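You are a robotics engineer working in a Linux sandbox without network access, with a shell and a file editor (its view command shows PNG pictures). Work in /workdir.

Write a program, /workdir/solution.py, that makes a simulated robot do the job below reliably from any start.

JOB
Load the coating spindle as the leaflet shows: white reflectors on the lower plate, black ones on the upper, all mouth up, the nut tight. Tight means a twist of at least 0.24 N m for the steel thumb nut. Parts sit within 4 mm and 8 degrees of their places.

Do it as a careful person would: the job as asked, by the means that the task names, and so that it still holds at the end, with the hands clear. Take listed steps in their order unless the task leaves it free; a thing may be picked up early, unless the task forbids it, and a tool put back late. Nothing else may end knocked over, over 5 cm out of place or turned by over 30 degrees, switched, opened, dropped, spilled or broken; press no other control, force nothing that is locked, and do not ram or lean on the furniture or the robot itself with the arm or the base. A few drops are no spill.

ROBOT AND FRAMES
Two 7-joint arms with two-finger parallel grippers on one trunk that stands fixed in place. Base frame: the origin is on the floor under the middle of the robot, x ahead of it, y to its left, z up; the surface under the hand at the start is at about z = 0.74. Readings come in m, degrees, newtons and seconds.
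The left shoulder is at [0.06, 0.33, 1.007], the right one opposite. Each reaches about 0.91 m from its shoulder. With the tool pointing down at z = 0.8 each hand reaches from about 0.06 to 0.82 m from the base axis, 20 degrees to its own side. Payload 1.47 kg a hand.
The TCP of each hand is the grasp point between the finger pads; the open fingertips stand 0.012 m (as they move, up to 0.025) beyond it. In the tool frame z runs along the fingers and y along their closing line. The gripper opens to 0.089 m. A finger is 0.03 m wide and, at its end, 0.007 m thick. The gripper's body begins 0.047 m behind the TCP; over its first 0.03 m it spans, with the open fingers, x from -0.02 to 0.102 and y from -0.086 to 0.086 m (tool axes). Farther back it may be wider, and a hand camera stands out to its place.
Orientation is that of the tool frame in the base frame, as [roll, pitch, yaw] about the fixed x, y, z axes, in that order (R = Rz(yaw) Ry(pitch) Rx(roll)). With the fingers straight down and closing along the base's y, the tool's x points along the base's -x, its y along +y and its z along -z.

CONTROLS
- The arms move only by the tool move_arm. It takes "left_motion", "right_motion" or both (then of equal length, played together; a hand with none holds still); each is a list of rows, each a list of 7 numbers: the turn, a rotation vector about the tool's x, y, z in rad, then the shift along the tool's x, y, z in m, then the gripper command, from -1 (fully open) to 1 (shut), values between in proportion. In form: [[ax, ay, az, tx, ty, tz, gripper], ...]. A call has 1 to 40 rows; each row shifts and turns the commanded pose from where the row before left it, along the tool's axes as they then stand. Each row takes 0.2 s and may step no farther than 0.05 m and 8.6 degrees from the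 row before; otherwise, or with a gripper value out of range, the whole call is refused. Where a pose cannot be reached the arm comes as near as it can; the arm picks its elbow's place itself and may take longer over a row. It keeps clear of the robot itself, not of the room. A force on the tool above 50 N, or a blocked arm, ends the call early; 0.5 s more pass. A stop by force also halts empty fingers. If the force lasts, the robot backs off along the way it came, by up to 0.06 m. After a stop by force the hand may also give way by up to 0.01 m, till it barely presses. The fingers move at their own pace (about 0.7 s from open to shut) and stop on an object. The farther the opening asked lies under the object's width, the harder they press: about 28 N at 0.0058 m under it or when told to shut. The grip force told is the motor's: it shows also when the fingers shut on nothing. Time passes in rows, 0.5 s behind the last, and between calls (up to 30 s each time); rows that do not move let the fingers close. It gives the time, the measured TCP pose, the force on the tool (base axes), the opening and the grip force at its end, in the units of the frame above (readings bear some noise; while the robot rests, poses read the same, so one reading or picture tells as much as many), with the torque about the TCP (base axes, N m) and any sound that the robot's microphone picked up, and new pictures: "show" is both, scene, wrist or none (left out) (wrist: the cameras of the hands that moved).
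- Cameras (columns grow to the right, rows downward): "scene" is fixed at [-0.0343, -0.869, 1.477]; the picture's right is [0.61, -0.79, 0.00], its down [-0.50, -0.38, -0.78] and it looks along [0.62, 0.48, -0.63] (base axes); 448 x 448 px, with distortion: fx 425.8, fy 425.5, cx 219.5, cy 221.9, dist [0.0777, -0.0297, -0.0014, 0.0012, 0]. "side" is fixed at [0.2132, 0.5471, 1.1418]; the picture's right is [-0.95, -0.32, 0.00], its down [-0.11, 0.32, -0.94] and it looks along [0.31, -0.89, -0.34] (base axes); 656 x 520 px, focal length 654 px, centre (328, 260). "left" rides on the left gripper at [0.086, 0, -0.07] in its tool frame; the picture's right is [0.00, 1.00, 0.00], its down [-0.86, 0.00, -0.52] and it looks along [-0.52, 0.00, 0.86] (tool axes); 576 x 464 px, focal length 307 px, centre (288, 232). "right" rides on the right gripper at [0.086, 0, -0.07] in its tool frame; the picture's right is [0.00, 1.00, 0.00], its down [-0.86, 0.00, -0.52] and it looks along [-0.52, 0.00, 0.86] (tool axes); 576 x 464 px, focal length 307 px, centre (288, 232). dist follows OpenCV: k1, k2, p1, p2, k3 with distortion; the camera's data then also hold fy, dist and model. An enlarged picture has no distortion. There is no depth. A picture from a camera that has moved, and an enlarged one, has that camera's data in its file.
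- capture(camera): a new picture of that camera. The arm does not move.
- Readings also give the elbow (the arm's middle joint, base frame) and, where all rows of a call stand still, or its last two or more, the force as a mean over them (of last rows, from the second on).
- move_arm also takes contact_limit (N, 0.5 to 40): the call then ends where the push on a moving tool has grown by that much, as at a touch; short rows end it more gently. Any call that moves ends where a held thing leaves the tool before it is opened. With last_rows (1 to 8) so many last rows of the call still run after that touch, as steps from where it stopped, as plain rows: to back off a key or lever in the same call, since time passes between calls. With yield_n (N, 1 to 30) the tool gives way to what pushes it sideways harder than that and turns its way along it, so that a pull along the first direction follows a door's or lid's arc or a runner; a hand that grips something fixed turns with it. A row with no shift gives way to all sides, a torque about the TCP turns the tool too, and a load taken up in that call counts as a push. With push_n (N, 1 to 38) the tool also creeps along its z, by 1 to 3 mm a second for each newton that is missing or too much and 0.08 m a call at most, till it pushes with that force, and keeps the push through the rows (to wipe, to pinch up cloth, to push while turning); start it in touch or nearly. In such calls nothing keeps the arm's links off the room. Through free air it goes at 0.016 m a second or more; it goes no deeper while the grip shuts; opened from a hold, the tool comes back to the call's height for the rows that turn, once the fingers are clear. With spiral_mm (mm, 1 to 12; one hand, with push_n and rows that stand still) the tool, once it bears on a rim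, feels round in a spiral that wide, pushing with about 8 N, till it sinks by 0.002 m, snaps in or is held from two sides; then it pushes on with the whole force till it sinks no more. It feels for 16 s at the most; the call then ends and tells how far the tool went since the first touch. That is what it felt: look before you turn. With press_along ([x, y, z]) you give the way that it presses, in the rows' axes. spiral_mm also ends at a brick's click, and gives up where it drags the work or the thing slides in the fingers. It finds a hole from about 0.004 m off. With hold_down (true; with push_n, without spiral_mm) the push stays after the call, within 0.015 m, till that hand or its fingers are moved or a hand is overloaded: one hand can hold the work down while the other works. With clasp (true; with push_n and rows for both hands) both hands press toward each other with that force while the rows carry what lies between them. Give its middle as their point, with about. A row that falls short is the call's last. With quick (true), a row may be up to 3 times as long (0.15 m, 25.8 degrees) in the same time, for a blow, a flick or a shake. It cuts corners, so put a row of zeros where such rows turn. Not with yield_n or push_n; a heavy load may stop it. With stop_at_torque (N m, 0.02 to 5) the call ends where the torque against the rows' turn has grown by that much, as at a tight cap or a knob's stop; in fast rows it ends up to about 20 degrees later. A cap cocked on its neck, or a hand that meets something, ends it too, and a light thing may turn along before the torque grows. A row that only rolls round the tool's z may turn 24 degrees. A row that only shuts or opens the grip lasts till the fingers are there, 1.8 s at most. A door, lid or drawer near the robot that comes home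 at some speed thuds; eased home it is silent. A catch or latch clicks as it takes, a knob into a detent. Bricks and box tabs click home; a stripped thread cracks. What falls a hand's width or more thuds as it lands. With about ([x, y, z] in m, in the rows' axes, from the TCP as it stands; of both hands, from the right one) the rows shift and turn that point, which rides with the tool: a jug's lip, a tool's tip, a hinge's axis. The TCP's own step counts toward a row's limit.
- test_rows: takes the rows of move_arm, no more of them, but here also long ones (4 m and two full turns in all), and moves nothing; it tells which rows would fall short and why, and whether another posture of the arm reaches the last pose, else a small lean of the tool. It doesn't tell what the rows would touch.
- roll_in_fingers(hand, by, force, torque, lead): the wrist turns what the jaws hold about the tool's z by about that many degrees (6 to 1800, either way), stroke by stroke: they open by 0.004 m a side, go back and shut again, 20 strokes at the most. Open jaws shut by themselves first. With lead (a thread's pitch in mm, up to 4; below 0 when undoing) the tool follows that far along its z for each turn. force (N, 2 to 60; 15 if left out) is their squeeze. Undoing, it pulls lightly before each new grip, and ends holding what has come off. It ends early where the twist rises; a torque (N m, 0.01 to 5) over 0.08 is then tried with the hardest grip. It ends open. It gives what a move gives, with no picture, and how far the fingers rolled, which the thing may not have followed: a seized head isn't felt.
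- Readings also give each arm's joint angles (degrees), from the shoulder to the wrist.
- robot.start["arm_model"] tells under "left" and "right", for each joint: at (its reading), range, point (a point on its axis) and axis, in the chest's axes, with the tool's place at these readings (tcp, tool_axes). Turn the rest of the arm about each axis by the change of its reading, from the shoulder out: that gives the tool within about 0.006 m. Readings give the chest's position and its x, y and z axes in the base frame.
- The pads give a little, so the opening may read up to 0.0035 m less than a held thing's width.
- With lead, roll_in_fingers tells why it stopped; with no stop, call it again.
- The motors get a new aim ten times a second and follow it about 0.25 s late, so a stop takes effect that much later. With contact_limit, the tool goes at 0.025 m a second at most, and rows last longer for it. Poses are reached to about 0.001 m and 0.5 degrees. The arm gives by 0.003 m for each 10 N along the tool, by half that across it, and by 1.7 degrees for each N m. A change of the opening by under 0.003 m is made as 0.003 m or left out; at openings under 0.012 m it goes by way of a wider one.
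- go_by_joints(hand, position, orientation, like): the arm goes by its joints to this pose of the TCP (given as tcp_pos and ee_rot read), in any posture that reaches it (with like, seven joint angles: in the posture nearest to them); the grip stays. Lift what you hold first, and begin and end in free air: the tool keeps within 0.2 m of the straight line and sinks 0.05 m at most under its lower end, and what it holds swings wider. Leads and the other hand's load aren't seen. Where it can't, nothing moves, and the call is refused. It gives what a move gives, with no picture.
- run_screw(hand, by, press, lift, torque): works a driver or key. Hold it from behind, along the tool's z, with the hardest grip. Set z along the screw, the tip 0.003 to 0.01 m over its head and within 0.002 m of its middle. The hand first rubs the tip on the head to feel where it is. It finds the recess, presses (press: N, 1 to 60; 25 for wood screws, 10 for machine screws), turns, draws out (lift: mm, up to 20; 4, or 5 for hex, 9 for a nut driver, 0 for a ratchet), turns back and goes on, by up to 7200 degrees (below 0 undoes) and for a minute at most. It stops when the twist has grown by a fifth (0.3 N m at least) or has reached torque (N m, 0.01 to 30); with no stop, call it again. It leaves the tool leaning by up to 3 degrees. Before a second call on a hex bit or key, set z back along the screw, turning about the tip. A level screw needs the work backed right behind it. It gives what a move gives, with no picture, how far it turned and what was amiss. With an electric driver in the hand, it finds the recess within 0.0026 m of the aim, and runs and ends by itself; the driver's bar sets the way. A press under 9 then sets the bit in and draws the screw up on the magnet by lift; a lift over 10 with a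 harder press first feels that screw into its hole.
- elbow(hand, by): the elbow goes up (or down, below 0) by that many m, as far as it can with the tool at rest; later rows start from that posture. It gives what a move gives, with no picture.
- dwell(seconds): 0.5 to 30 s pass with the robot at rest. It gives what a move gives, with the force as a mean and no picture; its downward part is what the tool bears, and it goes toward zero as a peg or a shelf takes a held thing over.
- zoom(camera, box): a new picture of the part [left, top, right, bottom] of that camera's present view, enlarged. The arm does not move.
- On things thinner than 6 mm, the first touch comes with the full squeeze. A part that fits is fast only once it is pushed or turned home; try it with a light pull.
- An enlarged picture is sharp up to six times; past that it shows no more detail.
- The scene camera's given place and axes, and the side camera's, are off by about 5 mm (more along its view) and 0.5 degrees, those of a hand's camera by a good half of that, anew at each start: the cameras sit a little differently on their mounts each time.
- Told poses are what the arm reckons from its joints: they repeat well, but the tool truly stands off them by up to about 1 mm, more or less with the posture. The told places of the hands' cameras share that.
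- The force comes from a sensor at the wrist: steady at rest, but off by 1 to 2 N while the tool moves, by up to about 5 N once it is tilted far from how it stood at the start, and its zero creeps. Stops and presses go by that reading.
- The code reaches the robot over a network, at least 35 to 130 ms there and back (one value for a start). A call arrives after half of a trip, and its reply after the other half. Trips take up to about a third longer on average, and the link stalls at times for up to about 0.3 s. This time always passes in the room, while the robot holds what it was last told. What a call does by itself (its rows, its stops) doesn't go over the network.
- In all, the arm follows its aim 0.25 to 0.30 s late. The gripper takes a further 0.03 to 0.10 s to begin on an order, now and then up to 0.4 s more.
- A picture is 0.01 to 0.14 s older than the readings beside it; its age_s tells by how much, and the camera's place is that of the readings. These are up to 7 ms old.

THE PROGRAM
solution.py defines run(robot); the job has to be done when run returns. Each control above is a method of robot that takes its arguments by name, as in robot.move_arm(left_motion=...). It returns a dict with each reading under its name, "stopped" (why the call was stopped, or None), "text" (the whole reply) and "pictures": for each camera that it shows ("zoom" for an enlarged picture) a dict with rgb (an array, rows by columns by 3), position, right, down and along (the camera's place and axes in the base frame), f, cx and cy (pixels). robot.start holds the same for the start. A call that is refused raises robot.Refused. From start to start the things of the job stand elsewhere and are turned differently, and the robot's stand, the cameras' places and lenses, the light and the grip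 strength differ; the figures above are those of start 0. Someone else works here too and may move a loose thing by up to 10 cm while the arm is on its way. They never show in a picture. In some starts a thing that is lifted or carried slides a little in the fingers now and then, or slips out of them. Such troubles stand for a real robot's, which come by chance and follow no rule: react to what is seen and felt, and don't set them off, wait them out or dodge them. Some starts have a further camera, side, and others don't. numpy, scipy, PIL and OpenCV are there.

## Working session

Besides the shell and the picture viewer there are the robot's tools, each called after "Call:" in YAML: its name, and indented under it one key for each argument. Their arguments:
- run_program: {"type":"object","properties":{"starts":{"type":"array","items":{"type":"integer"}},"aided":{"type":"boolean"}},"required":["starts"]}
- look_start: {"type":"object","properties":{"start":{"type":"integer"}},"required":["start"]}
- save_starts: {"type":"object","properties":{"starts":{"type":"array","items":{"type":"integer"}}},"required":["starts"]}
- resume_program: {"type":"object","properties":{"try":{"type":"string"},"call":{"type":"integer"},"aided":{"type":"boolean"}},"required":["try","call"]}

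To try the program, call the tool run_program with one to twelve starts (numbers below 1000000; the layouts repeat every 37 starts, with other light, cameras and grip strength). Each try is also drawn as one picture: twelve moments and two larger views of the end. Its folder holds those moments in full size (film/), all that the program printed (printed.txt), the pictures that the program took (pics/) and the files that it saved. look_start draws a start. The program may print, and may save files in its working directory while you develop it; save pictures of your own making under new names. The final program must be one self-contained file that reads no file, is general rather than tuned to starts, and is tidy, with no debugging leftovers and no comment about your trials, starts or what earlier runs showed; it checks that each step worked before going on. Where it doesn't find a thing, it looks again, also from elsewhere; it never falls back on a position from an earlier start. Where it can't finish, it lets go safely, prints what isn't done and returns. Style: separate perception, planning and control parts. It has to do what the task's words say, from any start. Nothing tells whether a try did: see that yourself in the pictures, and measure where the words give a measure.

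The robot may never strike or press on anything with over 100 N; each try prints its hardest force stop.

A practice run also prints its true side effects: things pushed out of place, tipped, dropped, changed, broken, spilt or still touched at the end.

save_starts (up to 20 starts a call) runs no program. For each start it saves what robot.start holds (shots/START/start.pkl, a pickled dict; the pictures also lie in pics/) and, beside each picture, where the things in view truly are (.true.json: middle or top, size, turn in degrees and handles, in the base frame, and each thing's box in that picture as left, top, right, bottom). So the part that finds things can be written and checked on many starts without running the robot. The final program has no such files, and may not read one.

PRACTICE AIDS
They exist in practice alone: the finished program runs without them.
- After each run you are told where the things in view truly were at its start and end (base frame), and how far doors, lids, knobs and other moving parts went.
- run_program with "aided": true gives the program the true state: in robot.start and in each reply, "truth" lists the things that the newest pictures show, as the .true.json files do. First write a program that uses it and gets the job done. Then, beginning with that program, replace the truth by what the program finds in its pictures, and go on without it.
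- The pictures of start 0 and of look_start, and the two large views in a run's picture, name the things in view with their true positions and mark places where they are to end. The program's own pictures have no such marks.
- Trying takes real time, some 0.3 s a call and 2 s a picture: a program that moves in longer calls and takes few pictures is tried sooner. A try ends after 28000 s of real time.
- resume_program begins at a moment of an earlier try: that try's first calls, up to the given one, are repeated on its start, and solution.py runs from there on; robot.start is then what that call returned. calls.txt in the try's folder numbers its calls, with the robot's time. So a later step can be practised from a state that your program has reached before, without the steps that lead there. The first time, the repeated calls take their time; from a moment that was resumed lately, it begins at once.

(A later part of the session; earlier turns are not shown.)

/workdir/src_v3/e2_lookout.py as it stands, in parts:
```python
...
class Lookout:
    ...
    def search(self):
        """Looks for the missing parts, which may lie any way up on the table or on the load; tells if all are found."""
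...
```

```bash
cd /workdir && for k in seen seated held mark nut shaft; do echo -n "$k: "; cat runs/02[34]_start*/log.txt | grep -E "^ *[0-9.]+ #[0-9]+ +$k " | python3 -c "
import sys,re,numpy as np
v=[]
for l in sys.stdin:
    t=l.rsplit(']',1)[1].split(); v.append(float(t[{'seated':1}.get('$k',0)]))
print(len(v),np.sort(v)[:12],np.median(v))"; done
cat runs/024_start*/log.txt | grep " stray " | awk '{print $4,$5,$6,$NF}' | sort -k4,4nr | awk '$4>0.2' | uniq -c | head -50
cat runs/02[34]_start*/log.txt | grep -E "  mark " | python3 -c "
import sys,re,numpy as np
v=np.array([[float(x) for x in re.search(r'\[(.*?)\]',l)[1].split()[:2]] for l in sys.stdin]); print(len(v),np.percentile(np.hypot(*v.T),[25,50,75,90,100]))"
```

```text
seen: 147 [0.05 0.08 0.45 0.45 0.46 0.47 0.47 0.48 0.48 0.49 0.49 0.49] 0.6
seated: 203 [0.08 0.18 0.19 0.21 0.42 0.43 0.43 0.44 0.44 0.45 0.45 0.46] 0.58
held: 140 [0.3  0.41 0.42 0.42 0.42 0.44 0.44 0.45 0.46 0.46 0.46 0.47] 0.6
mark: 123 [0.43 0.43 0.44 0.46 0.53 0.53 0.53 0.54 0.54 0.55 0.55 0.55] 0.67
nut: 24 [0.41 0.42 0.42 0.43 0.46 0.46 0.48 0.48 0.48 0.49 0.49 0.52] 0.52
shaft: 36 [0.45 0.46 0.46 0.49 0.49 0.5  0.51 0.52 0.54 0.54 0.54 0.55] 0.575
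      1 white reflector 0.78 0.73
      1 black reflector 0.70 0.62
      1 white reflector 0.75 0.62
      1 black reflector 0.54 0.61
      1 thumb nut 0.69 0.57
      1 brass spacer 0.70 0.56
      1 brass spacer 0.67 0.54
      1 shield disc 0.30 0.53
      1 shield disc 0.31 0.53
      1 shield disc 0.31 0.52
      1 shield disc 0.32 0.52
      1 thumb nut 0.65 0.52
      2 shield disc 0.28 0.51
      2 shield disc 0.30 0.51
      1 shield disc 0.30 0.50
      1 shield disc 0.30 0.40
      1 thumb nut 0.53 0.37
      1 shield disc 0.28 0.36
      1 white reflector 0.51 0.34
      1 thumb nut 0.50 0.33
      1 brass spacer 0.41 0.32
      1 brass spacer 0.41 0.30
      1 brass spacer 0.41 0.29
      1 white reflector 0.43 0.29
      1 brass spacer 0.39 0.28
      1 brass spacer 0.41 0.28
      2 brass spacer 0.42 0.28
      1 white reflector 0.41 0.28
      1 white reflector 0.46 0.28
      2 brass spacer 0.40 0.27
      1 white reflector 0.39 0.27
      1 white reflector 0.40 0.27
      1 white reflector 0.41 0.27
      1 brass spacer 0.39 0.26
      1 brass spacer 0.40 0.26
      2 brass spacer 0.41 0.26
      1 white reflector 0.39 0.26
      1 white reflector 0.41 0.26
      1 shield disc 0.32 0.25
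      2 white reflector 0.39 0.25
      2 white reflector 0.40 0.25
      1 brass spacer 0.39 0.24
      2 white reflector 0.39 0.24
      1 white reflector 0.43 0.24
      1 black reflector 0.34 0.23
      1 black reflector 0.37 0.23
      1 shield disc 0.28 0.23
      1 thumb nut 0.33 0.23
      1 thumb nut 0.34 0.23
      1 white reflector 0.40 0.23
123 [0.25675931 0.46141088 0.85460155 1.25577299 2.52003968]
```

```bash
cd /workdir && grep -h "TRUTH.*reflector.*tilt [5-9][0-9]" runs/0{19,20,21,22}*/log.txt | cut -c1-100 | head; grep -E "  held .* 0\.3[0-9] " -B3 -A4 runs/02[34]*/log.txt | grep -v view | cut -c1-220; grep -E "TROUBLE|SEARCH|identify|PICK thumb|TRUTH steel" runs/024_start27/log.txt | cut -c1-170 | head -24
```

```text
  57.5 #34    TRUTH black raw reflector [ 788. -348.  758.] yaw -121.00 tilt 60 from tcp [-8.78 10.3
  58.8 #35    TRUTH black raw reflector [ 783. -356.  758.] yaw -121.00 tilt 60 from tcp [-14.24  19
runs/023_start20/log.txt- 152.1 #96       leg [-4. 34. -0. 73.  0. 73. 10.] [ 0.  0. -1. -0.  0. -0. -0.]
runs/023_start20/log.txt- 153.9 #97    TRUTH white raw reflector [ 691. -378.  825.] yaw 169.00 tilt 0 from tcp [-1.27 -0.04 17.4 ]
runs/023_start20/log.txt: 153.9 #98    held [ 0.33  0.5  -0.35 -0.11 -0.29 -0.  ] world [ 0.19 -0.57  0.35 -0.03  0.31 -0.  ] 0.63 174
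runs/023_start20/log.txt- 153.9 #99    mark [-0.85  0.11  0.   -0.   -0.    0.  ] 0.76 62
runs/023_start20/log.txt- 155.1 #100    TRUTH white raw reflector [ 700. -381.  824.] yaw 169.00 tilt 0 from tcp [-0.45  0.57 18.3 ]
runs/023_start20/log.txt- 156.9 #101    TRUTH white raw reflector [ 699. -380.  796.] yaw 169.00 tilt 1 from tcp [-0.78  0.37 18.29]
--
runs/023_start20/log.txt- 177.5 #116       leg [  4.  21.  -0. 109.  -0.  50.  19.] [ 0. -0. -0.  0.  0. -0. -0.]
runs/023_start20/log.txt- 178.3 #117    TRUTH white raw reflector [ 602. -295.  810.] yaw -61.00 tilt 0 from tcp [-0.17 -0.45 18.5 ]
runs/023_start20/log.txt: 178.3 #118    held [-0.32  0.1   0.58 -0.11 -0.35 -0.  ] world [-0.34 -0.02 -0.58 -0.02  0.37 -0.  ] 0.67 169
runs/023_start20/log.txt- 178.3 #119    mark [ 0.15  0.08  0.   -0.   -0.   -0.  ] 0.71 62
runs/023_start20/log.txt- 179.6 #120    TRUTH white raw reflector [ 622. -301.  811.] yaw -61.00 tilt 1 from tcp [ 0.57  0.17 17.81]
runs/023_start20/log.txt- 180.5 #121    TRUTH white raw reflector [ 622. -301.  799.] yaw -61.00 tilt 1 from tcp [ 0.13  0.5  18.  ]
--
runs/023_start20/log.txt- 233.6 #159       leg [ -3.  -2.   3. 126.  -0.  41.   0.] [-3.  0.  3. -0. -0.  0. -0.]
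runs/023_start20/log.txt- 234.5 #160    TRUTH tier plate [ 571. -339.  920.] yaw -89.00 tilt 0 from tcp [-3.58  0.48 29.46]
runs/023_start20/log.txt: 234.5 #161    held [-0.22 -0.35  0.23  0.04  0.05 -0.23] world [-0.15  0.35 -0.28 -0.02 -0.05  0.23] 0.53 227
runs/023_start20/log.txt- 234.5 #162    mark [-0.17 -0.05 -0.    0.    0.    0.  ] 0.56 48
runs/023_start20/log.txt- 236.5 #163    TRUTH tier plate [ 660. -340.  920.] yaw -90.00 tilt 0 from tcp [-3.89 -0.35 28.99]
runs/023_start20/log.txt- 237.4 #164    settle [ 0.59 -0.5  -0.09  0.16 -0.26 -0.14]
--
runs/023_start20/log.txt- 348.7 #252       leg [-12.   5.   2. 134.  61.  22. -88.] [-1. -0.  1. -0. -0.  0.  0.]
runs/023_start20/log.txt- 349.5 #253    TRUTH black raw reflector [ 584. -397.  859.] yaw -129.00 tilt 0 from tcp [-6.68 -0.31 21.68]
runs/023_start20/log.txt: 349.5 #254    held [ 0.36 -0.52 -0.22 -0.01 -0.2  -0.01] world [-0.07  0.55  0.39 -0.1   0.18  0.  ] 0.71 150
runs/023_start20/log.txt- 349.5 #255    mark [ 0.09  1.06 -0.   -0.   -0.    0.  ] 0.74 58
runs/023_start20/log.txt- 351.1 #256    TRUTH black raw reflector [ 621. -380.  859.] yaw -129.00 tilt 0 from tcp [-6.27  0.57 21.64]
runs/023_start20/log.txt- 352.0 #257    TRUTH black raw reflector [ 620. -380.  846.] yaw -129.00 tilt 0 from tcp [-6.63 -0.33 22.49]
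--
runs/023_start6/log.txt- 146.3 #84       leg [ -1.  33.  -2.  75.   1.  72. -17.] [ 1. -0. -2.  0.  1. -0. -0.]
runs/023_start6/log.txt- 148.0 #85    TRUTH white raw reflector [ 690. -352.  825.] yaw -121.00 tilt 0 from tcp [-0.24 -0.36 17.2 ]
runs/023_start6/log.txt: 148.0 #86    held [-0.19  0.11 -0.32  0.12 -0.29 -0.  ] world [-0.15 -0.15  0.32  0.03  0.31  0.  ] 0.62 169
runs/023_start6/log.txt- 148.0 #87    mark [-0.4  -0.23  0.    0.    0.   -0.  ] 0.68 62
runs/023_start6/log.txt- 149.2 #88    TRUTH white raw reflector [ 700. -349.  825.] yaw -121.00 tilt 0 from tcp [ 0.39  0.01 17.3 ]
runs/023_start6/log.txt- 150.2 #89    TRUTH white raw reflector [ 700. -350.  798.] yaw -121.00 tilt 0 from tcp [-0.41 -0.1  17.4 ]
--
runs/023_start6/log.txt- 247.9 #160       leg [ -5.   0.   4. 123.  -9.  43.  30.] [-4.  0.  4. -0. -0.  0.  0.]
runs/023_start6/log.txt- 248.8 #161    TRUTH tier plate [ 579. -352.  920.] yaw -90.00 tilt 0 from tcp [-4.94  0.46 30.15]
runs/023_start6/log.txt: 248.8 #162    held [-0.44  0.36  0.11  0.31  0.1   0.13] world [-0.51 -0.16 -0.23  0.26 -0.23 -0.05] 0.56 279
runs/023_start6/log.txt- 248.8 #163    mark [ 0.28 -0.23  0.   -0.   -0.   -0.  ] 0.58 48
runs/023_start6/log.txt- 251.6 #164    TRUTH tier plate [ 661. -390.  920.] yaw -90.00 tilt 0 from tcp [-5.    0.4  29.82]
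runs/023_start6/log.txt- 252.5 #165    settle [-0.36 -0.15  0.67 -0.09 -0.07  0.11]
--
runs/023_start6/log.txt- 276.7 #180       leg [-4. 26. -2. 88.  1. 67. -1.] [ 1.  0. -2. -0.  1.  0. -1.]
runs/023_start6/log.txt- 277.6 #181    TRUTH brass spacer [ 650. -389.  917.] yaw 57.00 tilt 0 from tcp [-0.43  0.51 18.4 ]
runs/023_start6/log.txt: 277.6 #182    held [ 0.19  0.28 -0.45 -0.08  0.38  0.  ] world [ 0.16 -0.29  0.45 -0.11 -0.37 -0.  ] 0.66 75
runs/023_start6/log.txt- 277.6 #183    mark [-0.15 -0.13 -0.   -0.   -0.    0.  ] 0.66 48
runs/023_start6/log.txt- 279.6 #185    settle [ 0.32  0.09  0.75 -0.   -0.28  0.  ]
runs/023_start6/log.txt- 282.9 #186    TRUTH brass spacer [ 660. -389.  843.] yaw 57.00 tilt 0 from tcp [-0.68 -0.11 17.8 ]
--
runs/023_start6/log.txt- 412.4 #288       leg [-5. 23. -1. 92.  1. 65. -1.] [ 1. -0. -1.  0.  1. -0. -1.]
runs/023_start6/log.txt- 413.2 #289    TRUTH lot ring [ 641. -388.  910.] yaw -117.00 tilt 0 from tcp [ 0.35 -0.47 21.2 ]
runs/023_start6/log.txt: 413.2 #290    held [ 0.33  0.03 -0.77  0.1  -0.05  0.  ] world [ 0.32 -0.06  0.77  0.11  0.04  0.  ] 0.69 106
runs/023_start6/log.txt- 413.2 #291    mark [-0.08 -0.12 -0.   -0.   -0.   -0.01] 0.70 48
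runs/023_start6/log.txt- 414.4 #292    TRUTH lot ring [ 660. -390.  911.] yaw -117.00 tilt 0 from tcp [ 0.13 -0.25 20.7 ]
runs/023_start6/log.txt- 415.3 #293    TRUTH lot ring [ 661. -390.  898.] yaw -117.00 tilt 0 from tcp [ 0.27 -0.16 21.1 ]
--
runs/023_start6/log.txt- 437.6 #312       leg [-4. 25. -3. 88.  2. 67. -2.] [ 2.  0. -3. -0.  1. -0. -1.]
runs/023_start6/log.txt- 438.5 #313    TRUTH steel thumb nut [ 650. -389.  913.] yaw 70.00 tilt 0 from tcp [-0.34  0.04 21.1 ]
runs/023_start6/log.txt: 438.5 #314    held [-0.7  -0.32 -0.26  0.2   0.45 -0.  ] world [-0.67  0.38  0.26  0.16 -0.46 -0.  ] 0.60 74
runs/023_start6/log.txt- 438.5 #315    mark [-0.01 -0.11 -0.   -0.   -0.    0.  ] 0.60 48
runs/023_start6/log.txt- 439.7 #316    TRUTH steel thumb nut [ 660. -390.  913.] yaw 70.00 tilt 0 from tcp [-0.69 -0.11 21.3 ]
runs/023_start6/log.txt- 440.6 #317    TRUTH steel thumb nut [ 661. -390.  901.] yaw 70.00 tilt 0 from tcp [-0.04  0.14 20.8 ]
--
runs/024_start2/log.txt- 189.8 #121       leg [-3. 24. -1. 88.  0. 68. 71.] [ 0.  0. -1. -0.  0.  0. -0.]
runs/024_start2/log.txt- 191.4 #122    TRUTH white raw reflector [ 647. -370.  824.] yaw -27.00 tilt 0 from tcp [ 0.7   0.56 18.7 ]
runs/024_start2/log.txt: 191.4 #123    held [ 0.65  0.29 -0.34  0.06 -0.23 -0.  ] world [-0.11 -0.7   0.34  0.24 -0.    0.  ] 0.50 172
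runs/024_start2/log.txt- 191.4 #124    mark [-0.81 -0.04  0.    0.   -0.   -0.  ] 0.69 61
runs/024_start2/log.txt- 192.8 #125    TRUTH white raw reflector [ 650. -379.  824.] yaw -27.00 tilt 0 from tcp [ 0.82 -0.19 18.91]
runs/024_start2/log.txt- 193.8 #126    TRUTH white raw reflector [ 649. -379.  797.] yaw -27.00 tilt 0 from tcp [ 0.56  0.78 18.51]
--
runs/024_start2/log.txt- 214.7 #140       leg [  4.  13.  -0. 121.  -0.  46.  19.] [ 0.  0. -0. -0. -0.  0.  0.]
runs/024_start2/log.txt- 216.4 #141    TRUTH white raw reflector [ 551. -294.  809.] yaw 125.00 tilt 0 from tcp [-0.34  0.3  18.3 ]
runs/024_start2/log.txt: 216.4 #142    held [ 0.39  0.14 -0.56  0.08 -0.23  0.  ] world [ 0.34 -0.23  0.56  0.14  0.2  -0.  ] 0.56 175
runs/024_start2/log.txt- 216.4 #143    mark [-0.24 -0.64  0.   -0.   -0.   -0.  ] 0.56 62
runs/024_start2/log.txt- 217.5 #144    TRUTH white raw reflector [ 570. -300.  810.] yaw 125.00 tilt 0 from tcp [-0.24 -0.14 17.3 ]
runs/024_start2/log.txt- 218.3 #145    TRUTH white raw reflector [ 570. -300.  797.] yaw 125.00 tilt 0 from tcp [ 0.24  0.14 17.4 ]
--
runs/024_start2/log.txt- 286.1 #201       leg [ -1.  15.  -0. 102.   0.  63.  -1.] [ 0.  0. -0. -0.  0.  0. -0.]
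runs/024_start2/log.txt- 287.0 #202    TRUTH brass spacer [ 601. -340.  917.] yaw 163.00 tilt 0 from tcp [ 0.1  0.  18.4]
runs/024_start2/log.txt: 287.0 #203    held [ 0.45  0.37 -0.57 -0.2  -0.02  0.  ] world [ 0.45 -0.37  0.57 -0.2   0.02 -0.  ] 0.58 77
runs/024_start2/log.txt- 287.0 #204    mark [-0.25 -0.03 -0.    0.   -0.    0.  ] 0.63 48
runs/024_start2/log.txt- 289.0 #206    settle [ 0.18  0.35  0.06 -0.2  -0.08 -0.  ]
runs/024_start2/log.txt- 292.2 #207    TRUTH brass spacer [ 611. -340.  843.] yaw 163.00 tilt 0 from tcp [ 0.4  0.5 17.9]
--
runs/024_start2/log.txt- 309.8 #220       leg [ 2. 22.  0. 91. -0. 66. -2.] [-0. -0.  0.  0. -0.  0.  0.]
runs/024_start2/log.txt- 311.8 #221    TRUTH black raw reflector [ 643. -303.  874.] yaw 85.00 tilt 0 from tcp [ 0.09  0.58 18.2 ]
runs/024_start2/log.txt: 311.8 #222    held [ 0.32 -0.12 -0.77  0.   -0.26  0.  ] world [ 0.3   0.14  0.77 -0.02  0.26 -0.  ] 0.54 172
runs/024_start2/log.txt- 311.8 #223    mark [-0.58 -0.21  0.   -0.    0.   -0.  ] 0.66 61
runs/024_start2/log.txt- 313.0 #224    TRUTH black raw reflector [ 651. -302.  874.] yaw 85.00 tilt 0 from tcp [-0.18  0.53 18.4 ]
runs/024_start2/log.txt- 314.0 #225    TRUTH black raw reflector [ 651. -302.  846.] yaw 85.00 tilt 0 from tcp [-0.87  0.05 17.99]
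--
runs/024_start2/log.txt- 351.3 #255       leg [  0.  10.   4. 119.  -1.  50.  -1.] [-3. -0.  4.  0. -1. -0.  1.]
runs/024_start2/log.txt- 353.0 #256    TRUTH black raw reflector [ 553. -300.  858.] yaw -14.00 tilt 0 from tcp [-0.03 -0.07 18.7 ]
runs/024_start2/log.txt: 353.0 #257    held [ 0.18 -0.3  -0.24 -0.02 -0.41  0.  ] world [ 0.15  0.32  0.24 -0.06  0.41 -0.  ] 0.56 172
runs/024_start2/log.txt- 353.0 #258    mark [-0.44 -0.74  0.   -0.    0.   -0.  ] 0.56 61
runs/024_start2/log.txt- 354.2 #259    TRUTH black raw reflector [ 572. -299.  858.] yaw -14.00 tilt 1 from tcp [-0.53 -0.33 18.3 ]
runs/024_start2/log.txt- 355.0 #260    TRUTH black raw reflector [ 572. -299.  846.] yaw -14.00 tilt 0 from tcp [-0.12 -0.07 18.6 ]
--
runs/024_start2/log.txt- 374.4 #273       leg [ -7.  10.   1. 119.  -1.  51. -26.] [-1.  0.  1. -0. -1.  0.  0.]
runs/024_start2/log.txt- 376.1 #274    TRUTH black raw reflector [ 550. -386.  858.] yaw -20.00 tilt 0 from tcp [-0.39  0.27 18.8 ]
runs/024_start2/log.txt: 376.1 #275    held [-0.   -0.68 -0.63 -0.02 -0.37  0.  ] world [-0.23  0.64  0.63 -0.15  0.34 -0.  ] 0.55 171
runs/024_start2/log.txt- 376.1 #276    mark [ 0.33 -0.09  0.    0.    0.   -0.  ] 0.57 61
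runs/024_start2/log.txt- 377.4 #277    TRUTH black raw reflector [ 569. -378.  858.] yaw -20.00 tilt 0 from tcp [ 0.01 -0.38 18.8 ]
runs/024_start2/log.txt- 378.2 #278    TRUTH black raw reflector [ 569. -379.  846.] yaw -20.00 tilt 0 from tcp [-0.25  0.63 18.8 ]
--
runs/024_start2/log.txt- 454.6 #339       leg [  1.  15.  -2. 103.   1.  63.  -1.] [ 2.  0. -2. -0.  1.  0. -0.]
runs/024_start2/log.txt- 455.5 #340    TRUTH steel thumb nut [ 600. -339.  913.] yaw -21.00 tilt 0 from tcp [-0.46  0.1  21.2 ]
runs/024_start2/log.txt: 455.5 #341    held [-0.19 -0.26 -0.55  0.35  0.12 -0.  ] world [-0.19  0.26  0.55  0.35 -0.12  0.  ] 0.53 75
runs/024_start2/log.txt- 455.5 #342    mark [-0.19 -0.04 -0.    0.   -0.    0.  ] 0.54 48
runs/024_start2/log.txt- 456.7 #343    TRUTH steel thumb nut [ 611. -339.  913.] yaw -21.00 tilt 0 from tcp [ 0.24  0.1  20.8 ]
runs/024_start2/log.txt- 457.5 #344    TRUTH steel thumb nut [ 611. -339.  901.] yaw -21.00 tilt 0 from tcp [ 0.34  0.3  20.4 ]
--
runs/024_start22/log.txt- 146.8 #87       leg [  3.  33.  -0.  74.   0.  72. -13.] [ 0.  0. -0. -0. -0.  0. -0.]
runs/024_start22/log.txt- 148.5 #88    TRUTH white raw reflector [ 690. -301.  826.] yaw 75.00 tilt 0 from tcp [ 0.44 -0.15 17.4 ]
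runs/024_start22/log.txt: 148.5 #89    held [-0.33 -0.63  0.35  0.04 -0.3   0.  ] world [-0.48  0.52 -0.36 -0.04  0.31 -0.  ] 0.61 177
runs/024_start22/log.txt- 148.5 #90    mark [-0.8  -0.69 -0.    0.   -0.    0.02] 0.67 62
runs/024_start22/log.txt- 149.8 #91    TRUTH white raw reflector [ 699. -300.  826.] yaw 75.00 tilt 0 from tcp [ 0.47 -0.79 17.6 ]
runs/024_start22/log.txt- 150.8 #92    TRUTH white raw reflector [ 699. -299.  798.] yaw 75.00 tilt 1 from tcp [ 0.76 -0.68 17.51]
--
runs/024_start22/log.txt- 172.1 #107       leg [-3. 35. -1. 72.  0. 73. 71.] [ 1. -0. -1.  0.  0. -0. -0.]
runs/024_start22/log.txt- 173.8 #108    TRUTH white raw reflector [ 697. -369.  825.] yaw 99.00 tilt 0 from tcp [-0.6  -0.47 18.4 ]
runs/024_start22/log.txt: 173.8 #109    held [-0.4   0.35  0.68 -0.09 -0.47  0.  ] world [-0.44  0.3  -0.68  0.43  0.21  0.  ] 0.59 178
runs/024_start22/log.txt- 173.8 #110    mark [-0.36  0.   -0.   -0.   -0.    0.  ] 0.75 61
runs/024_start22/log.txt- 175.0 #111    TRUTH white raw reflector [ 699. -378.  825.] yaw 99.00 tilt 0 from tcp [-0.77 -0.02 18.  ]
runs/024_start22/log.txt- 176.1 #112    TRUTH white raw reflector [ 700. -379.  798.] yaw 99.00 tilt 1 from tcp [ 0.18 -0.56 18.31]
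--
runs/024_start22/log.txt- 198.0 #126       leg [  4.  21.  -0. 110.   0.  50.  19.] [ 0. -0. -0.  0.  0. -0. -0.]
runs/024_start22/log.txt- 199.7 #127    TRUTH white raw reflector [ 600. -294.  810.] yaw -58.00 tilt 0 from tcp [-0.67 -0.45 18.4 ]
runs/024_start22/log.txt: 199.7 #128    held [-1.14  0.36 -0.09  0.12 -0.35 -0.  ] world [-1.19 -0.05  0.09  0.2   0.31  0.  ] 0.65 173
runs/024_start22/log.txt- 199.7 #129    mark [ 0.24 -0.84 -0.    0.   -0.    0.  ] 0.69 62
runs/024_start22/log.txt- 201.1 #130    TRUTH white raw reflector [ 619. -300.  811.] yaw -58.00 tilt 0 from tcp [-1.25 -0.7  17.59]
runs/024_start22/log.txt- 202.1 #131    TRUTH white raw reflector [ 620. -300.  798.] yaw -58.00 tilt 0 from tcp [-1.04 -0.63 17.99]
--
runs/024_start22/log.txt- 283.2 #190       leg [-2. 24.  1. 89. -0. 66. -1.] [-0. -0.  1.  0. -0. -0.  0.]
runs/024_start22/log.txt- 284.0 #191    TRUTH brass spacer [ 650. -339.  917.] yaw 140.00 tilt 0 from tcp [ 0.7  -0.67 18.  ]
runs/024_start22/log.txt: 284.0 #192    held [-0.49 -0.73  0.33  0.08  0.22 -0.  ] world [-0.49  0.73 -0.33  0.08 -0.22 -0.  ] 0.69 80
runs/024_start22/log.txt- 284.0 #193    mark [-0.03  0.21 -0.   -0.   -0.   -0.09] 0.71 48
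runs/024_start22/log.txt- 286.1 #195    settle [-0.46  0.29  0.67  0.08 -0.12 -0.  ]
runs/024_start22/log.txt- 286.9 #196    settle [ 0.64 -0.31 -0.03  0.08 -0.12 -0.  ]
--
runs/024_start22/log.txt- 334.5 #229       leg [ 2. 34.  0. 74. -0. 73. -2.] [-0.  0.  0. -0. -0.  0.  0.]
runs/024_start22/log.txt- 335.8 #230    TRUTH black raw reflector [ 691. -301.  874.] yaw 11.00 tilt 0 from tcp [ 0.13 -0.69 18.3 ]
runs/024_start22/log.txt: 335.8 #231    held [ 0.13 -0.23  0.49  0.19 -0.33  0.  ] world [ 0.11  0.24 -0.49  0.16  0.35  0.  ] 0.61 175
runs/024_start22/log.txt- 335.8 #232    mark [-0.05 -0.47 -0.   -0.   -0.   -0.02] 0.73 62
runs/024_start22/log.txt- 337.0 #233    TRUTH black raw reflector [ 700. -301.  874.] yaw 11.00 tilt 0 from tcp [ 0.04 -0.79 18.4 ]
< truncated lines 148-271 >
...2 -0.34  0.  ] world [ 0.8   0.24  1.11 -0.11  0.33 -0.  ] 0.59 173
runs/024_start31/log.txt- 357.2 #214    mark [-0.43  1.17  0.   -0.   -0.   -0.  ] 0.69 62
runs/024_start31/log.txt- 358.5 #215    TRUTH white raw reflector [ 570. -480.  809.] yaw 129.00 tilt 0 from tcp [ 1.15  0.7  17.6 ]
runs/024_start31/log.txt- 359.3 #216    TRUTH white raw reflector [ 570. -480.  797.] yaw 129.00 tilt 0 from tcp [ 0.54  0.54 17.3 ]
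--
runs/024_start31/log.txt- 412.4 #253       leg [-12.  16.   1. 101.  -0.  63.  -1.] [-1. -0.  1.  0. -0. -0.  1.]
runs/024_start31/log.txt- 413.2 #254    TRUTH brass spacer [ 600. -438.  917.] yaw 43.00 tilt 0 from tcp [ 0.05 -0.53 18.4 ]
runs/024_start31/log.txt: 413.2 #255    held [-0.64  0.83  0.35 -0.41  0.05 -0.  ] world [-0.77 -0.71 -0.36 -0.41  0.03 -0.  ] 0.68 82
runs/024_start31/log.txt- 413.2 #256    mark [ 0.53 -0.52 -0.   -0.   -0.   -0.03] 0.68 48
runs/024_start31/log.txt- 415.3 #258    settle [-0.05  0.67  0.54  0.18 -0.08  0.1 ]
runs/024_start31/log.txt- 416.2 #259    settle [ 0.05 -0.73  0.14  0.19  0.02  0.1 ]
--
runs/024_start31/log.txt- 444.5 #277       leg [-7. 23.  0. 92. -0. 65. -2.] [-0. -0.  0.  0.  0. -0.  0.]
runs/024_start31/log.txt- 445.6 #278    TRUTH black raw reflector [ 639. -400.  874.] yaw 119.00 tilt 0 from tcp [-0.31 -0.58 17.7 ]
runs/024_start31/log.txt: 445.6 #279    held [-0.67  0.51  0.2  -0.05 -0.34  0.  ] world [-0.71 -0.45 -0.2  -0.02  0.35 -0.  ] 0.60 181
runs/024_start31/log.txt- 445.6 #280    mark [-0.07 -0.78 -0.   -0.   -0.   -0.01] 0.74 61
runs/024_start31/log.txt- 446.8 #281    TRUTH black raw reflector [ 649. -402.  873.] yaw 119.00 tilt 0 from tcp [ 0.15  0.18 18.5 ]
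runs/024_start31/log.txt- 448.7 #282    TRUTH black raw reflector [ 651. -401.  848.] yaw 119.00 tilt 0 from tcp [ 0.59 -0.56 17.6 ]
--
runs/024_start31/log.txt- 510.2 #329       leg [-12.  10.   4. 119.  -1.  51.   3.] [-4.  0.  4. -0. -1.  0.  1.]
runs/024_start31/log.txt- 511.9 #330    TRUTH black raw reflector [ 550. -397.  859.] yaw -152.00 tilt 0 from tcp [ 0.38 -0.17 17.6 ]
runs/024_start31/log.txt: 511.9 #331    held [-0.    0.1  -0.14 -0.08 -0.32  0.  ] world [-0.02 -0.09  0.14 -0.02  0.32 -0.  ] 0.63 177
runs/024_start31/log.txt- 511.9 #332    mark [ 1.05  0.24 -0.   -0.   -0.    0.  ] 0.69 61
runs/024_start31/log.txt- 513.3 #333    TRUTH black raw reflector [ 571. -400.  858.] yaw -152.00 tilt 0 from tcp [ 1.2  -0.45 18.11]
runs/024_start31/log.txt- 514.2 #334    TRUTH black raw reflector [ 570. -400.  847.] yaw -152.00 tilt 0 from tcp [ 0.32 -0.29 17.7 ]
--
runs/024_start35/log.txt-  71.0 #37    TRUTH tier plate [ 660. -339.  925.] yaw 0.00 tilt 0 from tcp [-12.52  -0.39  28.22]
runs/024_start35/log.txt-  71.0 #37       leg [-10.  11.   3. 115.  43.  36. -77.] [-2. -0.  2.  0. -0. -0. -0.]
runs/024_start35/log.txt:  71.0 #38    held [-0.65 -0.16  0.91  0.34  0.59 -0.22] world [-0.1   0.12 -1.12  0.49 -0.37  0.38] 0.47 296
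runs/024_start35/log.txt:  71.0 #40    held [-1.03 -0.17  1.05  0.32  0.18 -0.21] world [-0.3  -0.02 -1.45  0.22 -0.05  0.35] 0.44 295
runs/024_start35/log.txt-  73.3 #42    TRUTH tier plate [ 660. -340.  909.] yaw 0.00 tilt 1 from tcp [-12.71  -0.08  28.28]
runs/024_start35/log.txt-  73.3 #42    settle [-0.13 -0.75  0.12  0.18 -0.1  -0.15]
runs/024_start35/log.txt-  74.1 #43    settle [ 0.67  0.75  0.42  0.18 -0.1  -0.15]
runs/024_start35/log.txt-  74.9 #44    settle [-0.03 -0.35 -0.58  0.18 -0.1  -0.15]
--
runs/024_start35/log.txt- 182.1 #108       leg [  2.  34.   1.  74.  -1.  72. -12.] [-1.  0.  1. -0. -1.  0.  0.]
runs/024_start35/log.txt- 183.7 #109    TRUTH white raw reflector [ 692. -303.  825.] yaw -158.00 tilt 0 from tcp [-0.38  0.43 17.5 ]
runs/024_start35/log.txt: 183.7 #110    held [-0.28  0.33  0.59  0.11 -0.3   0.  ] world [-0.18 -0.39 -0.6   0.03  0.32  0.  ] 0.54 174
runs/024_start35/log.txt- 183.7 #111    mark [-0.59  0.53 -0.    0.   -0.    0.  ] 0.60 62
runs/024_start35/log.txt- 184.8 #112    TRUTH white raw reflector [ 700. -299.  825.] yaw -158.00 tilt 0 from tcp [-1.11  0.54 17.3 ]
runs/024_start35/log.txt- 185.9 #113    TRUTH white raw reflector [ 701. -300.  798.] yaw -158.00 tilt 1 from tcp [-1.06  0.57 17.4 ]
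--
runs/024_start35/log.txt- 253.9 #171       leg [ -3.  14.  -2. 128.   6.  23. -10.] [ 3.  0. -3. -0.  2.  0. -2.]
runs/024_start35/log.txt- 254.7 #172    TRUTH white raw reflector [ 591. -380.  809.] yaw 64.00 tilt 0 from tcp [-2.17  0.39 22.07]
runs/024_start35/log.txt: 254.7 #173    held [ 0.22  0.12  0.03  0.07 -0.34  0.02] world [ 0.22 -0.12  0.02  0.08  0.34  0.  ] 0.53 185
runs/024_start35/log.txt- 254.7 #174    mark [ 0.35  0.08 -0.   -0.   -0.   -0.  ] 0.58 60
runs/024_start35/log.txt- 255.9 #175    TRUTH white raw reflector [ 621. -379.  810.] yaw 64.00 tilt 0 from tcp [-1.96 -0.29 21.33]
runs/024_start35/log.txt- 256.7 #176    TRUTH white raw reflector [ 621. -380.  798.] yaw 64.00 tilt 0 from tcp [-2.33  0.41 21.03]
--
runs/024_start35/log.txt- 281.6 #193       leg [  2.  -2.  -3. 126.   1.  41.  -3.] [ 3.  0. -3. -0. -0. -0.  0.]
runs/024_start35/log.txt- 283.2 #194    TRUTH tier plate [ 570. -341.  919.] yaw -92.00 tilt 0 from tcp [-4.95  0.04 28.9 ]
runs/024_start35/log.txt: 283.2 #195    held [-0.01  0.12 -0.41  0.04  0.02  0.46] world [-0.11 -0.13  0.39  0.16 -0.02 -0.43] 0.51 229
runs/024_start35/log.txt- 283.2 #196    mark [-0.13 -0.08 -0.    0.    0.    0.  ] 0.44 48
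runs/024_start35/log.txt- 285.1 #197    TRUTH tier plate [ 661. -340.  919.] yaw -91.00 tilt 0 from tcp [-4.88  0.68 29.14]
runs/024_start35/log.txt- 285.9 #198    settle [-0.03  0.84  0.39 -0.13 -0.03 -0.09]
--
runs/024_start35/log.txt- 358.6 #254       leg [-4. 34.  0. 74.  0. 72. 16.] [ 0. -0.  0.  1.  0. -0. -0.]
runs/024_start35/log.txt- 360.6 #255    TRUTH black raw reflector [ 691. -378.  874.] yaw -37.00 tilt 0 from tcp [ 0.02  0.91 18.  ]
runs/024_start35/log.txt: 360.6 #256    held [ 0.32  0.63 -0.22  0.19 -0.11  0.  ] world [ 0.09 -0.7   0.22  0.21  0.04  0.  ] 0.52 174
runs/024_start35/log.txt- 360.6 #257    mark [-1.97 -0.97 -0.   -0.   -0.    0.  ] 0.71 61
runs/024_start35/log.txt- 361.7 #258    TRUTH black raw reflector [ 699. -381.  874.] yaw -37.00 tilt 0 from tcp [ 0.36  0.59 17.9 ]
runs/024_start35/log.txt- 362.7 #259    TRUTH black raw reflector [ 699. -381.  846.] yaw -37.00 tilt 0 from tcp [ 0.14  0.56 18.6 ]
--
runs/024_start5/log.txt- 144.5 #84       leg [  4.  22.  -1.  92.   0.  66. -12.] [ 1. -0. -1.  0.  1. -0. -0.]
runs/024_start5/log.txt- 146.8 #85    TRUTH white raw reflector [ 642. -302.  825.] yaw -171.00 tilt 0 from tcp [ 1.18 -0.62 17.01]
runs/024_start5/log.txt: 146.8 #86    held [ 0.64 -0.27 -0.47  0.08 -0.34  0.  ] world [ 0.55  0.43  0.47 -0.01  0.35 -0.  ] 0.60 179
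runs/024_start5/log.txt- 146.8 #87    mark [-0.23 -0.35  0.    0.    0.   -0.  ] 0.68 62
runs/024_start5/log.txt- 147.9 #88    TRUTH white raw reflector [ 650. -300.  825.] yaw -171.00 tilt 0 from tcp [ 1.22 -0.4  17.11]
runs/024_start5/log.txt- 148.9 #89    TRUTH white raw reflector [ 650. -300.  798.] yaw -171.00 tilt 0 from tcp [ 0.81 -0.4  17.31]
--
runs/024_start5/log.txt- 168.7 #101       leg [-3. 24. -1. 89.  0. 67. 71.] [ 1. -0. -1.  0.  1. -0. -0.]
runs/024_start5/log.txt- 170.4 #102    TRUTH white raw reflector [ 648. -369.  824.] yaw 22.00 tilt 0 from tcp [-0.76 -0.47 17.7 ]
runs/024_start5/log.txt: 170.4 #103    held [-0.19  0.21 -0.6  -0.08 -0.38 -0.  ] world [-0.26  0.13  0.6   0.35  0.18  0.  ] 0.61 171
runs/024_start5/log.txt- 170.4 #104    mark [-0.26  0.61  0.    0.    0.   -0.  ] 0.78 62
runs/024_start5/log.txt- 171.6 #105    TRUTH white raw reflector [ 650. -378.  825.] yaw 22.00 tilt 0 from tcp [-0.22  0.   17.  ]
runs/024_start5/log.txt- 173.4 #106    TRUTH white raw reflector [ 651. -379.  797.] yaw 22.00 tilt 0 from tcp [-0.43 -0.97 17.6 ]
--
runs/024_start5/log.txt- 270.8 #183       leg [ -1.  14.  -0. 104.   0.  62.  -1.] [ 0. -0. -0.  0.  0. -0. -0.]
runs/024_start5/log.txt- 271.6 #184    TRUTH brass spacer [ 600. -340.  917.] yaw 102.00 tilt 0 from tcp [ 0.41 -0.47 17.3 ]
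runs/024_start5/log.txt: 271.6 #185    held [ 0.01 -0.32 -0.54  0.01  0.18  0.  ] world [ 0.01  0.32  0.54  0.01 -0.18 -0.  ] 0.69 73
runs/024_start5/log.txt- 271.6 #186    mark [-0.08  0.41 -0.    0.   -0.    0.  ] 0.75 48
runs/024_start5/log.txt- 273.5 #188    settle [ 0.43  0.11  0.44  0.01  0.02 -0.1 ]
runs/024_start5/log.txt- 276.8 #189    TRUTH brass spacer [ 611. -340.  843.] yaw 102.00 tilt 0 from tcp [ 1.13 -0.4  17.6 ]
--
runs/024_start5/log.txt- 296.8 #201       leg [ 2. 23.  1. 91. -1. 67. -2.] [-1.  0.  1. -0. -1.  0.  0.]
runs/024_start5/log.txt- 298.7 #202    TRUTH black raw reflector [ 641. -302.  874.] yaw 36.00 tilt 0 from tcp [ 1.22 -0.23 17.6 ]
runs/024_start5/log.txt: 298.7 #203    held [ 0.54  0.4  -0.22  0.11 -0.36 -0.  ] world [ 0.57 -0.35  0.22  0.08  0.37 -0.  ] 0.63 182
runs/024_start5/log.txt- 298.7 #204    mark [ 0.03 -0.26  0.    0.    0.   -0.  ] 0.75 61
runs/024_start5/log.txt- 299.9 #205    TRUTH black raw reflector [ 650. -301.  874.] yaw 36.00 tilt 0 from tcp [ 1.16  0.21 17.71]
runs/024_start5/log.txt- 300.9 #206    TRUTH black raw reflector [ 650. -301.  847.] yaw 36.00 tilt 0 from tcp [ 1.59 -0.05 17.41]
--
runs/024_start5/log.txt- 317.9 #218       leg [-6. 23.  1. 92. -0. 65. -5.] [-1. -0.  1.  0. -0. -0.  0.]
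runs/024_start5/log.txt- 319.7 #219    TRUTH black raw reflector [ 641. -381.  874.] yaw 117.00 tilt 0 from tcp [ 0.8  0.1 18.5]
runs/024_start5/log.txt: 319.7 #220    held [-0.05 -0.52 -0.24  0.14 -0.39  0.  ] world [-0.05  0.52  0.24  0.14  0.39 -0.  ] 0.63 182
runs/024_start5/log.txt- 319.7 #221    mark [-1.23  0.17  0.    0.    0.   -0.  ] 0.76 62
runs/024_start5/log.txt- 320.9 #222    TRUTH black raw reflector [ 649. -380.  874.] yaw 118.00 tilt 0 from tcp [-0.13 -0.33 18.7 ]
runs/024_start5/log.txt- 321.9 #223    TRUTH black raw reflector [ 650. -380.  847.] yaw 118.00 tilt 1 from tcp [ 0.91 -0.79 18.11]
--
runs/024_start5/log.txt- 338.9 #236       leg [ -1.  10.   4. 120.  -1.  50.  -1.] [-4. -0.  4.  0. -1. -0.  1.]
runs/024_start5/log.txt- 339.7 #237    TRUTH black raw reflector [ 551. -302.  859.] yaw -67.00 tilt 0 from tcp [ 1.22 -0.6  17.9 ]
runs/024_start5/log.txt: 339.7 #238    held [ 0.16  0.04 -0.39  0.18 -0.46 -0.  ] world [ 0.16 -0.02  0.39  0.14  0.47  0.  ] 0.65 175
runs/024_start5/log.txt- 339.7 #239    mark [ 0.38  0.15  0.    0.   -0.    0.  ] 0.72 61
runs/024_start5/log.txt- 340.9 #240    TRUTH black raw reflector [ 570. -300.  859.] yaw -67.00 tilt 1 from tcp [ 0.72 -0.65 18.1 ]
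runs/024_start5/log.txt- 341.8 #241    TRUTH black raw reflector [ 571. -300.  847.] yaw -67.00 tilt 1 from tcp [ 1.51 -0.48 18.41]
--
runs/024_start5/log.txt- 360.7 #256       leg [  2.  -0.  -8. 137.   0.  28.  -1.] [ 8. -0. -8.  0. -1. -0.  1.]
runs/024_start5/log.txt- 361.5 #257    TRUTH black raw reflector [ 540. -378.  859.] yaw -137.00 tilt 0 from tcp [-1.88  0.03 22.38]
runs/024_start5/log.txt: 361.5 #258    held [-0.07  0.33 -0.59  0.   -0.4  -0.  ] world [-0.25 -0.3   0.55  0.04  0.4   0.  ] 0.67 185
runs/024_start5/log.txt- 361.5 #259    mark [-0.01  1.12 -0.   -0.   -0.    0.  ] 0.73 60
runs/024_start5/log.txt- 362.9 #260    TRUTH black raw reflector [ 571. -379.  860.] yaw -137.00 tilt 1 from tcp [-1.35 -0.09 22.24]
runs/024_start5/log.txt- 363.7 #261    TRUTH black raw reflector [ 570. -379.  847.] yaw -137.00 tilt 1 from tcp [-1.32 -0.44 21.63]
--
runs/024_start5/log.txt- 383.3 #277    TRUTH shield disc [ 571. -339.  928.] yaw 148.00 tilt 0 from tcp [ 0.84 -0.36 21.3 ]
runs/024_start5/log.txt- 383.3 #277       leg [ -0.   9.  -1. 109.   0.  62.  -1.] [ 1.  0. -1. -0.  0. -0.  0.]
runs/024_start5/log.txt: 383.3 #278    held [-0.74 -0.45 -0.35  0.03  0.02  0.  ] world [-0.74  0.45  0.36  0.03 -0.02 -0.  ] 0.62 124
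runs/024_start5/log.txt- 383.3 #279    mark [-0.06  0.39 -0.    0.   -0.    0.05] 0.70 48
runs/024_start5/log.txt- 385.6 #280    TRUTH shield disc [ 610. -340.  928.] yaw 148.00 tilt 0 from tcp [ 0.04  0.14 21.6 ]
runs/024_start5/log.txt- 386.6 #281    TRUTH shield disc [ 611. -340.  901.] yaw 148.00 tilt 0 from tcp [ 1.24 -0.46 21.5 ]
--
runs/024_start5/log.txt- 405.6 #296       leg [  1.  13.  -2. 106.   0.  61.  -1.] [ 2. -0. -2.  0.  0.  0. -0.]
runs/024_start5/log.txt- 406.6 #297    TRUTH lot ring [ 591. -340.  911.] yaw -52.00 tilt 0 from tcp [ 1.   -0.55 21.8 ]
runs/024_start5/log.txt: 406.6 #298    held [ 0.37 -0.5  -0.35  0.08 -0.19 -0.  ] world [ 0.36  0.5   0.35  0.08  0.19 -0.  ] 0.70 108
runs/024_start5/log.txt- 406.6 #299    mark [-0.07  0.3  -0.    0.   -0.   -0.03] 0.74 48
runs/024_start5/log.txt- 407.7 #300    TRUTH lot ring [ 610. -340.  912.] yaw -52.00 tilt 0 from tcp [ 0.22 -0.41 21.6 ]
runs/024_start5/log.txt- 408.4 #301    TRUTH lot ring [ 610. -340.  899.] yaw -52.00 tilt 0 from tcp [ 1.19 -0.71 21.9 ]
 453.4 #319 PICK thumb nut [ 500.26 -395.59  740.  ] lean 0.00 [-40.  35.   0.] [50. 35.  0.] loads False 4.32
 466.5 #327 TROUBLE the thumb nut has left the fingers
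 466.5 #327 SEARCH ['thumb nut']
 483.9 #337    identify [ 498.92 -393.93  747.  ] ('thumb nut', array([ 499.44, -394.48,  746.21]), 0, 151, np.float64(0.65))
 483.9 #337 PICK thumb nut [ 499.74 -394.12  740.  ] lean 0.00 [-45.  35.   0.] [50. 35.  0.] loads False 4.31
 501.9 #345    TRUTH steel thumb nut [ 499. -394.  856.] yaw -54.00 tilt 0 from tcp [-9.56 -0.28 24.53]
 503.6 #346    TRUTH steel thumb nut [ 493. -379.  842.] yaw -25.00 tilt 0 from tcp [-9.58  0.13 24.05]
 506.6 #347    TRUTH steel thumb nut [ 486. -367.  829.] yaw -4.00 tilt 1 from tcp [-9.9   0.12 24.44]
 510.7 #348    TRUTH steel thumb nut [ 475. -351.  809.] yaw 29.00 tilt 1 from tcp [-10.37   0.75  23.62]
 512.0 #349    TRUTH steel thumb nut [ 472. -345.  747.] yaw 25.00 tilt 0 from tcp [-40.46   1.46  69.06]
 512.0 #349 TROUBLE the thumb nut has left the fingers
 512.0 #349 SEARCH ['thumb nut']
 526.3 #359    identify [ 471.76 -344.56  747.  ] ('thumb nut', array([ 472.06, -345.08,  745.85]), 1, 54, np.float64(0.69))
 526.3 #359 PICK thumb nut [ 472.34 -344.74  740.  ] lean 0.00 [ 5. -0.  0.] [-10.  -0.   0.] loads True 5.57
 538.7 #366    TRUTH steel thumb nut [ 472. -345.  801.] yaw 24.00 tilt 0 from tcp [ 0.52  0.59 21.1 ]
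 539.8 #367    TRUTH steel thumb nut [ 517. -371.  874.] yaw 20.00 tilt 0 from tcp [ 0.66  0.01 21.8 ]
 541.1 #368    TRUTH steel thumb nut [ 600. -438.  917.] yaw 9.00 tilt 0 from tcp [-0.09  0.55 21.8 ]
 541.9 #369    TRUTH steel thumb nut [ 600. -438.  913.] yaw 9.00 tilt 0 from tcp [-0.19  0.15 21.5 ]
 543.0 #372    TRUTH steel thumb nut [ 611. -440.  913.] yaw 9.00 tilt 1 from tcp [ 0.64  0.22 21.59]
 544.0 #373    TRUTH steel thumb nut [ 610. -440.  901.] yaw 9.00 tilt 1 from tcp [ 0.07  0.42 21.7 ]
 548.2 #378    TRUTH steel thumb nut [ 610. -440.  892.] yaw 4.00 tilt 0 from tcp [-1.09  0.42 21.81]
 652.4 #382    TRUTH steel thumb nut [ 610. -440.  887.] yaw -161.00 tilt 0 from tcp [ 0.12 -0.58 20.29]
```

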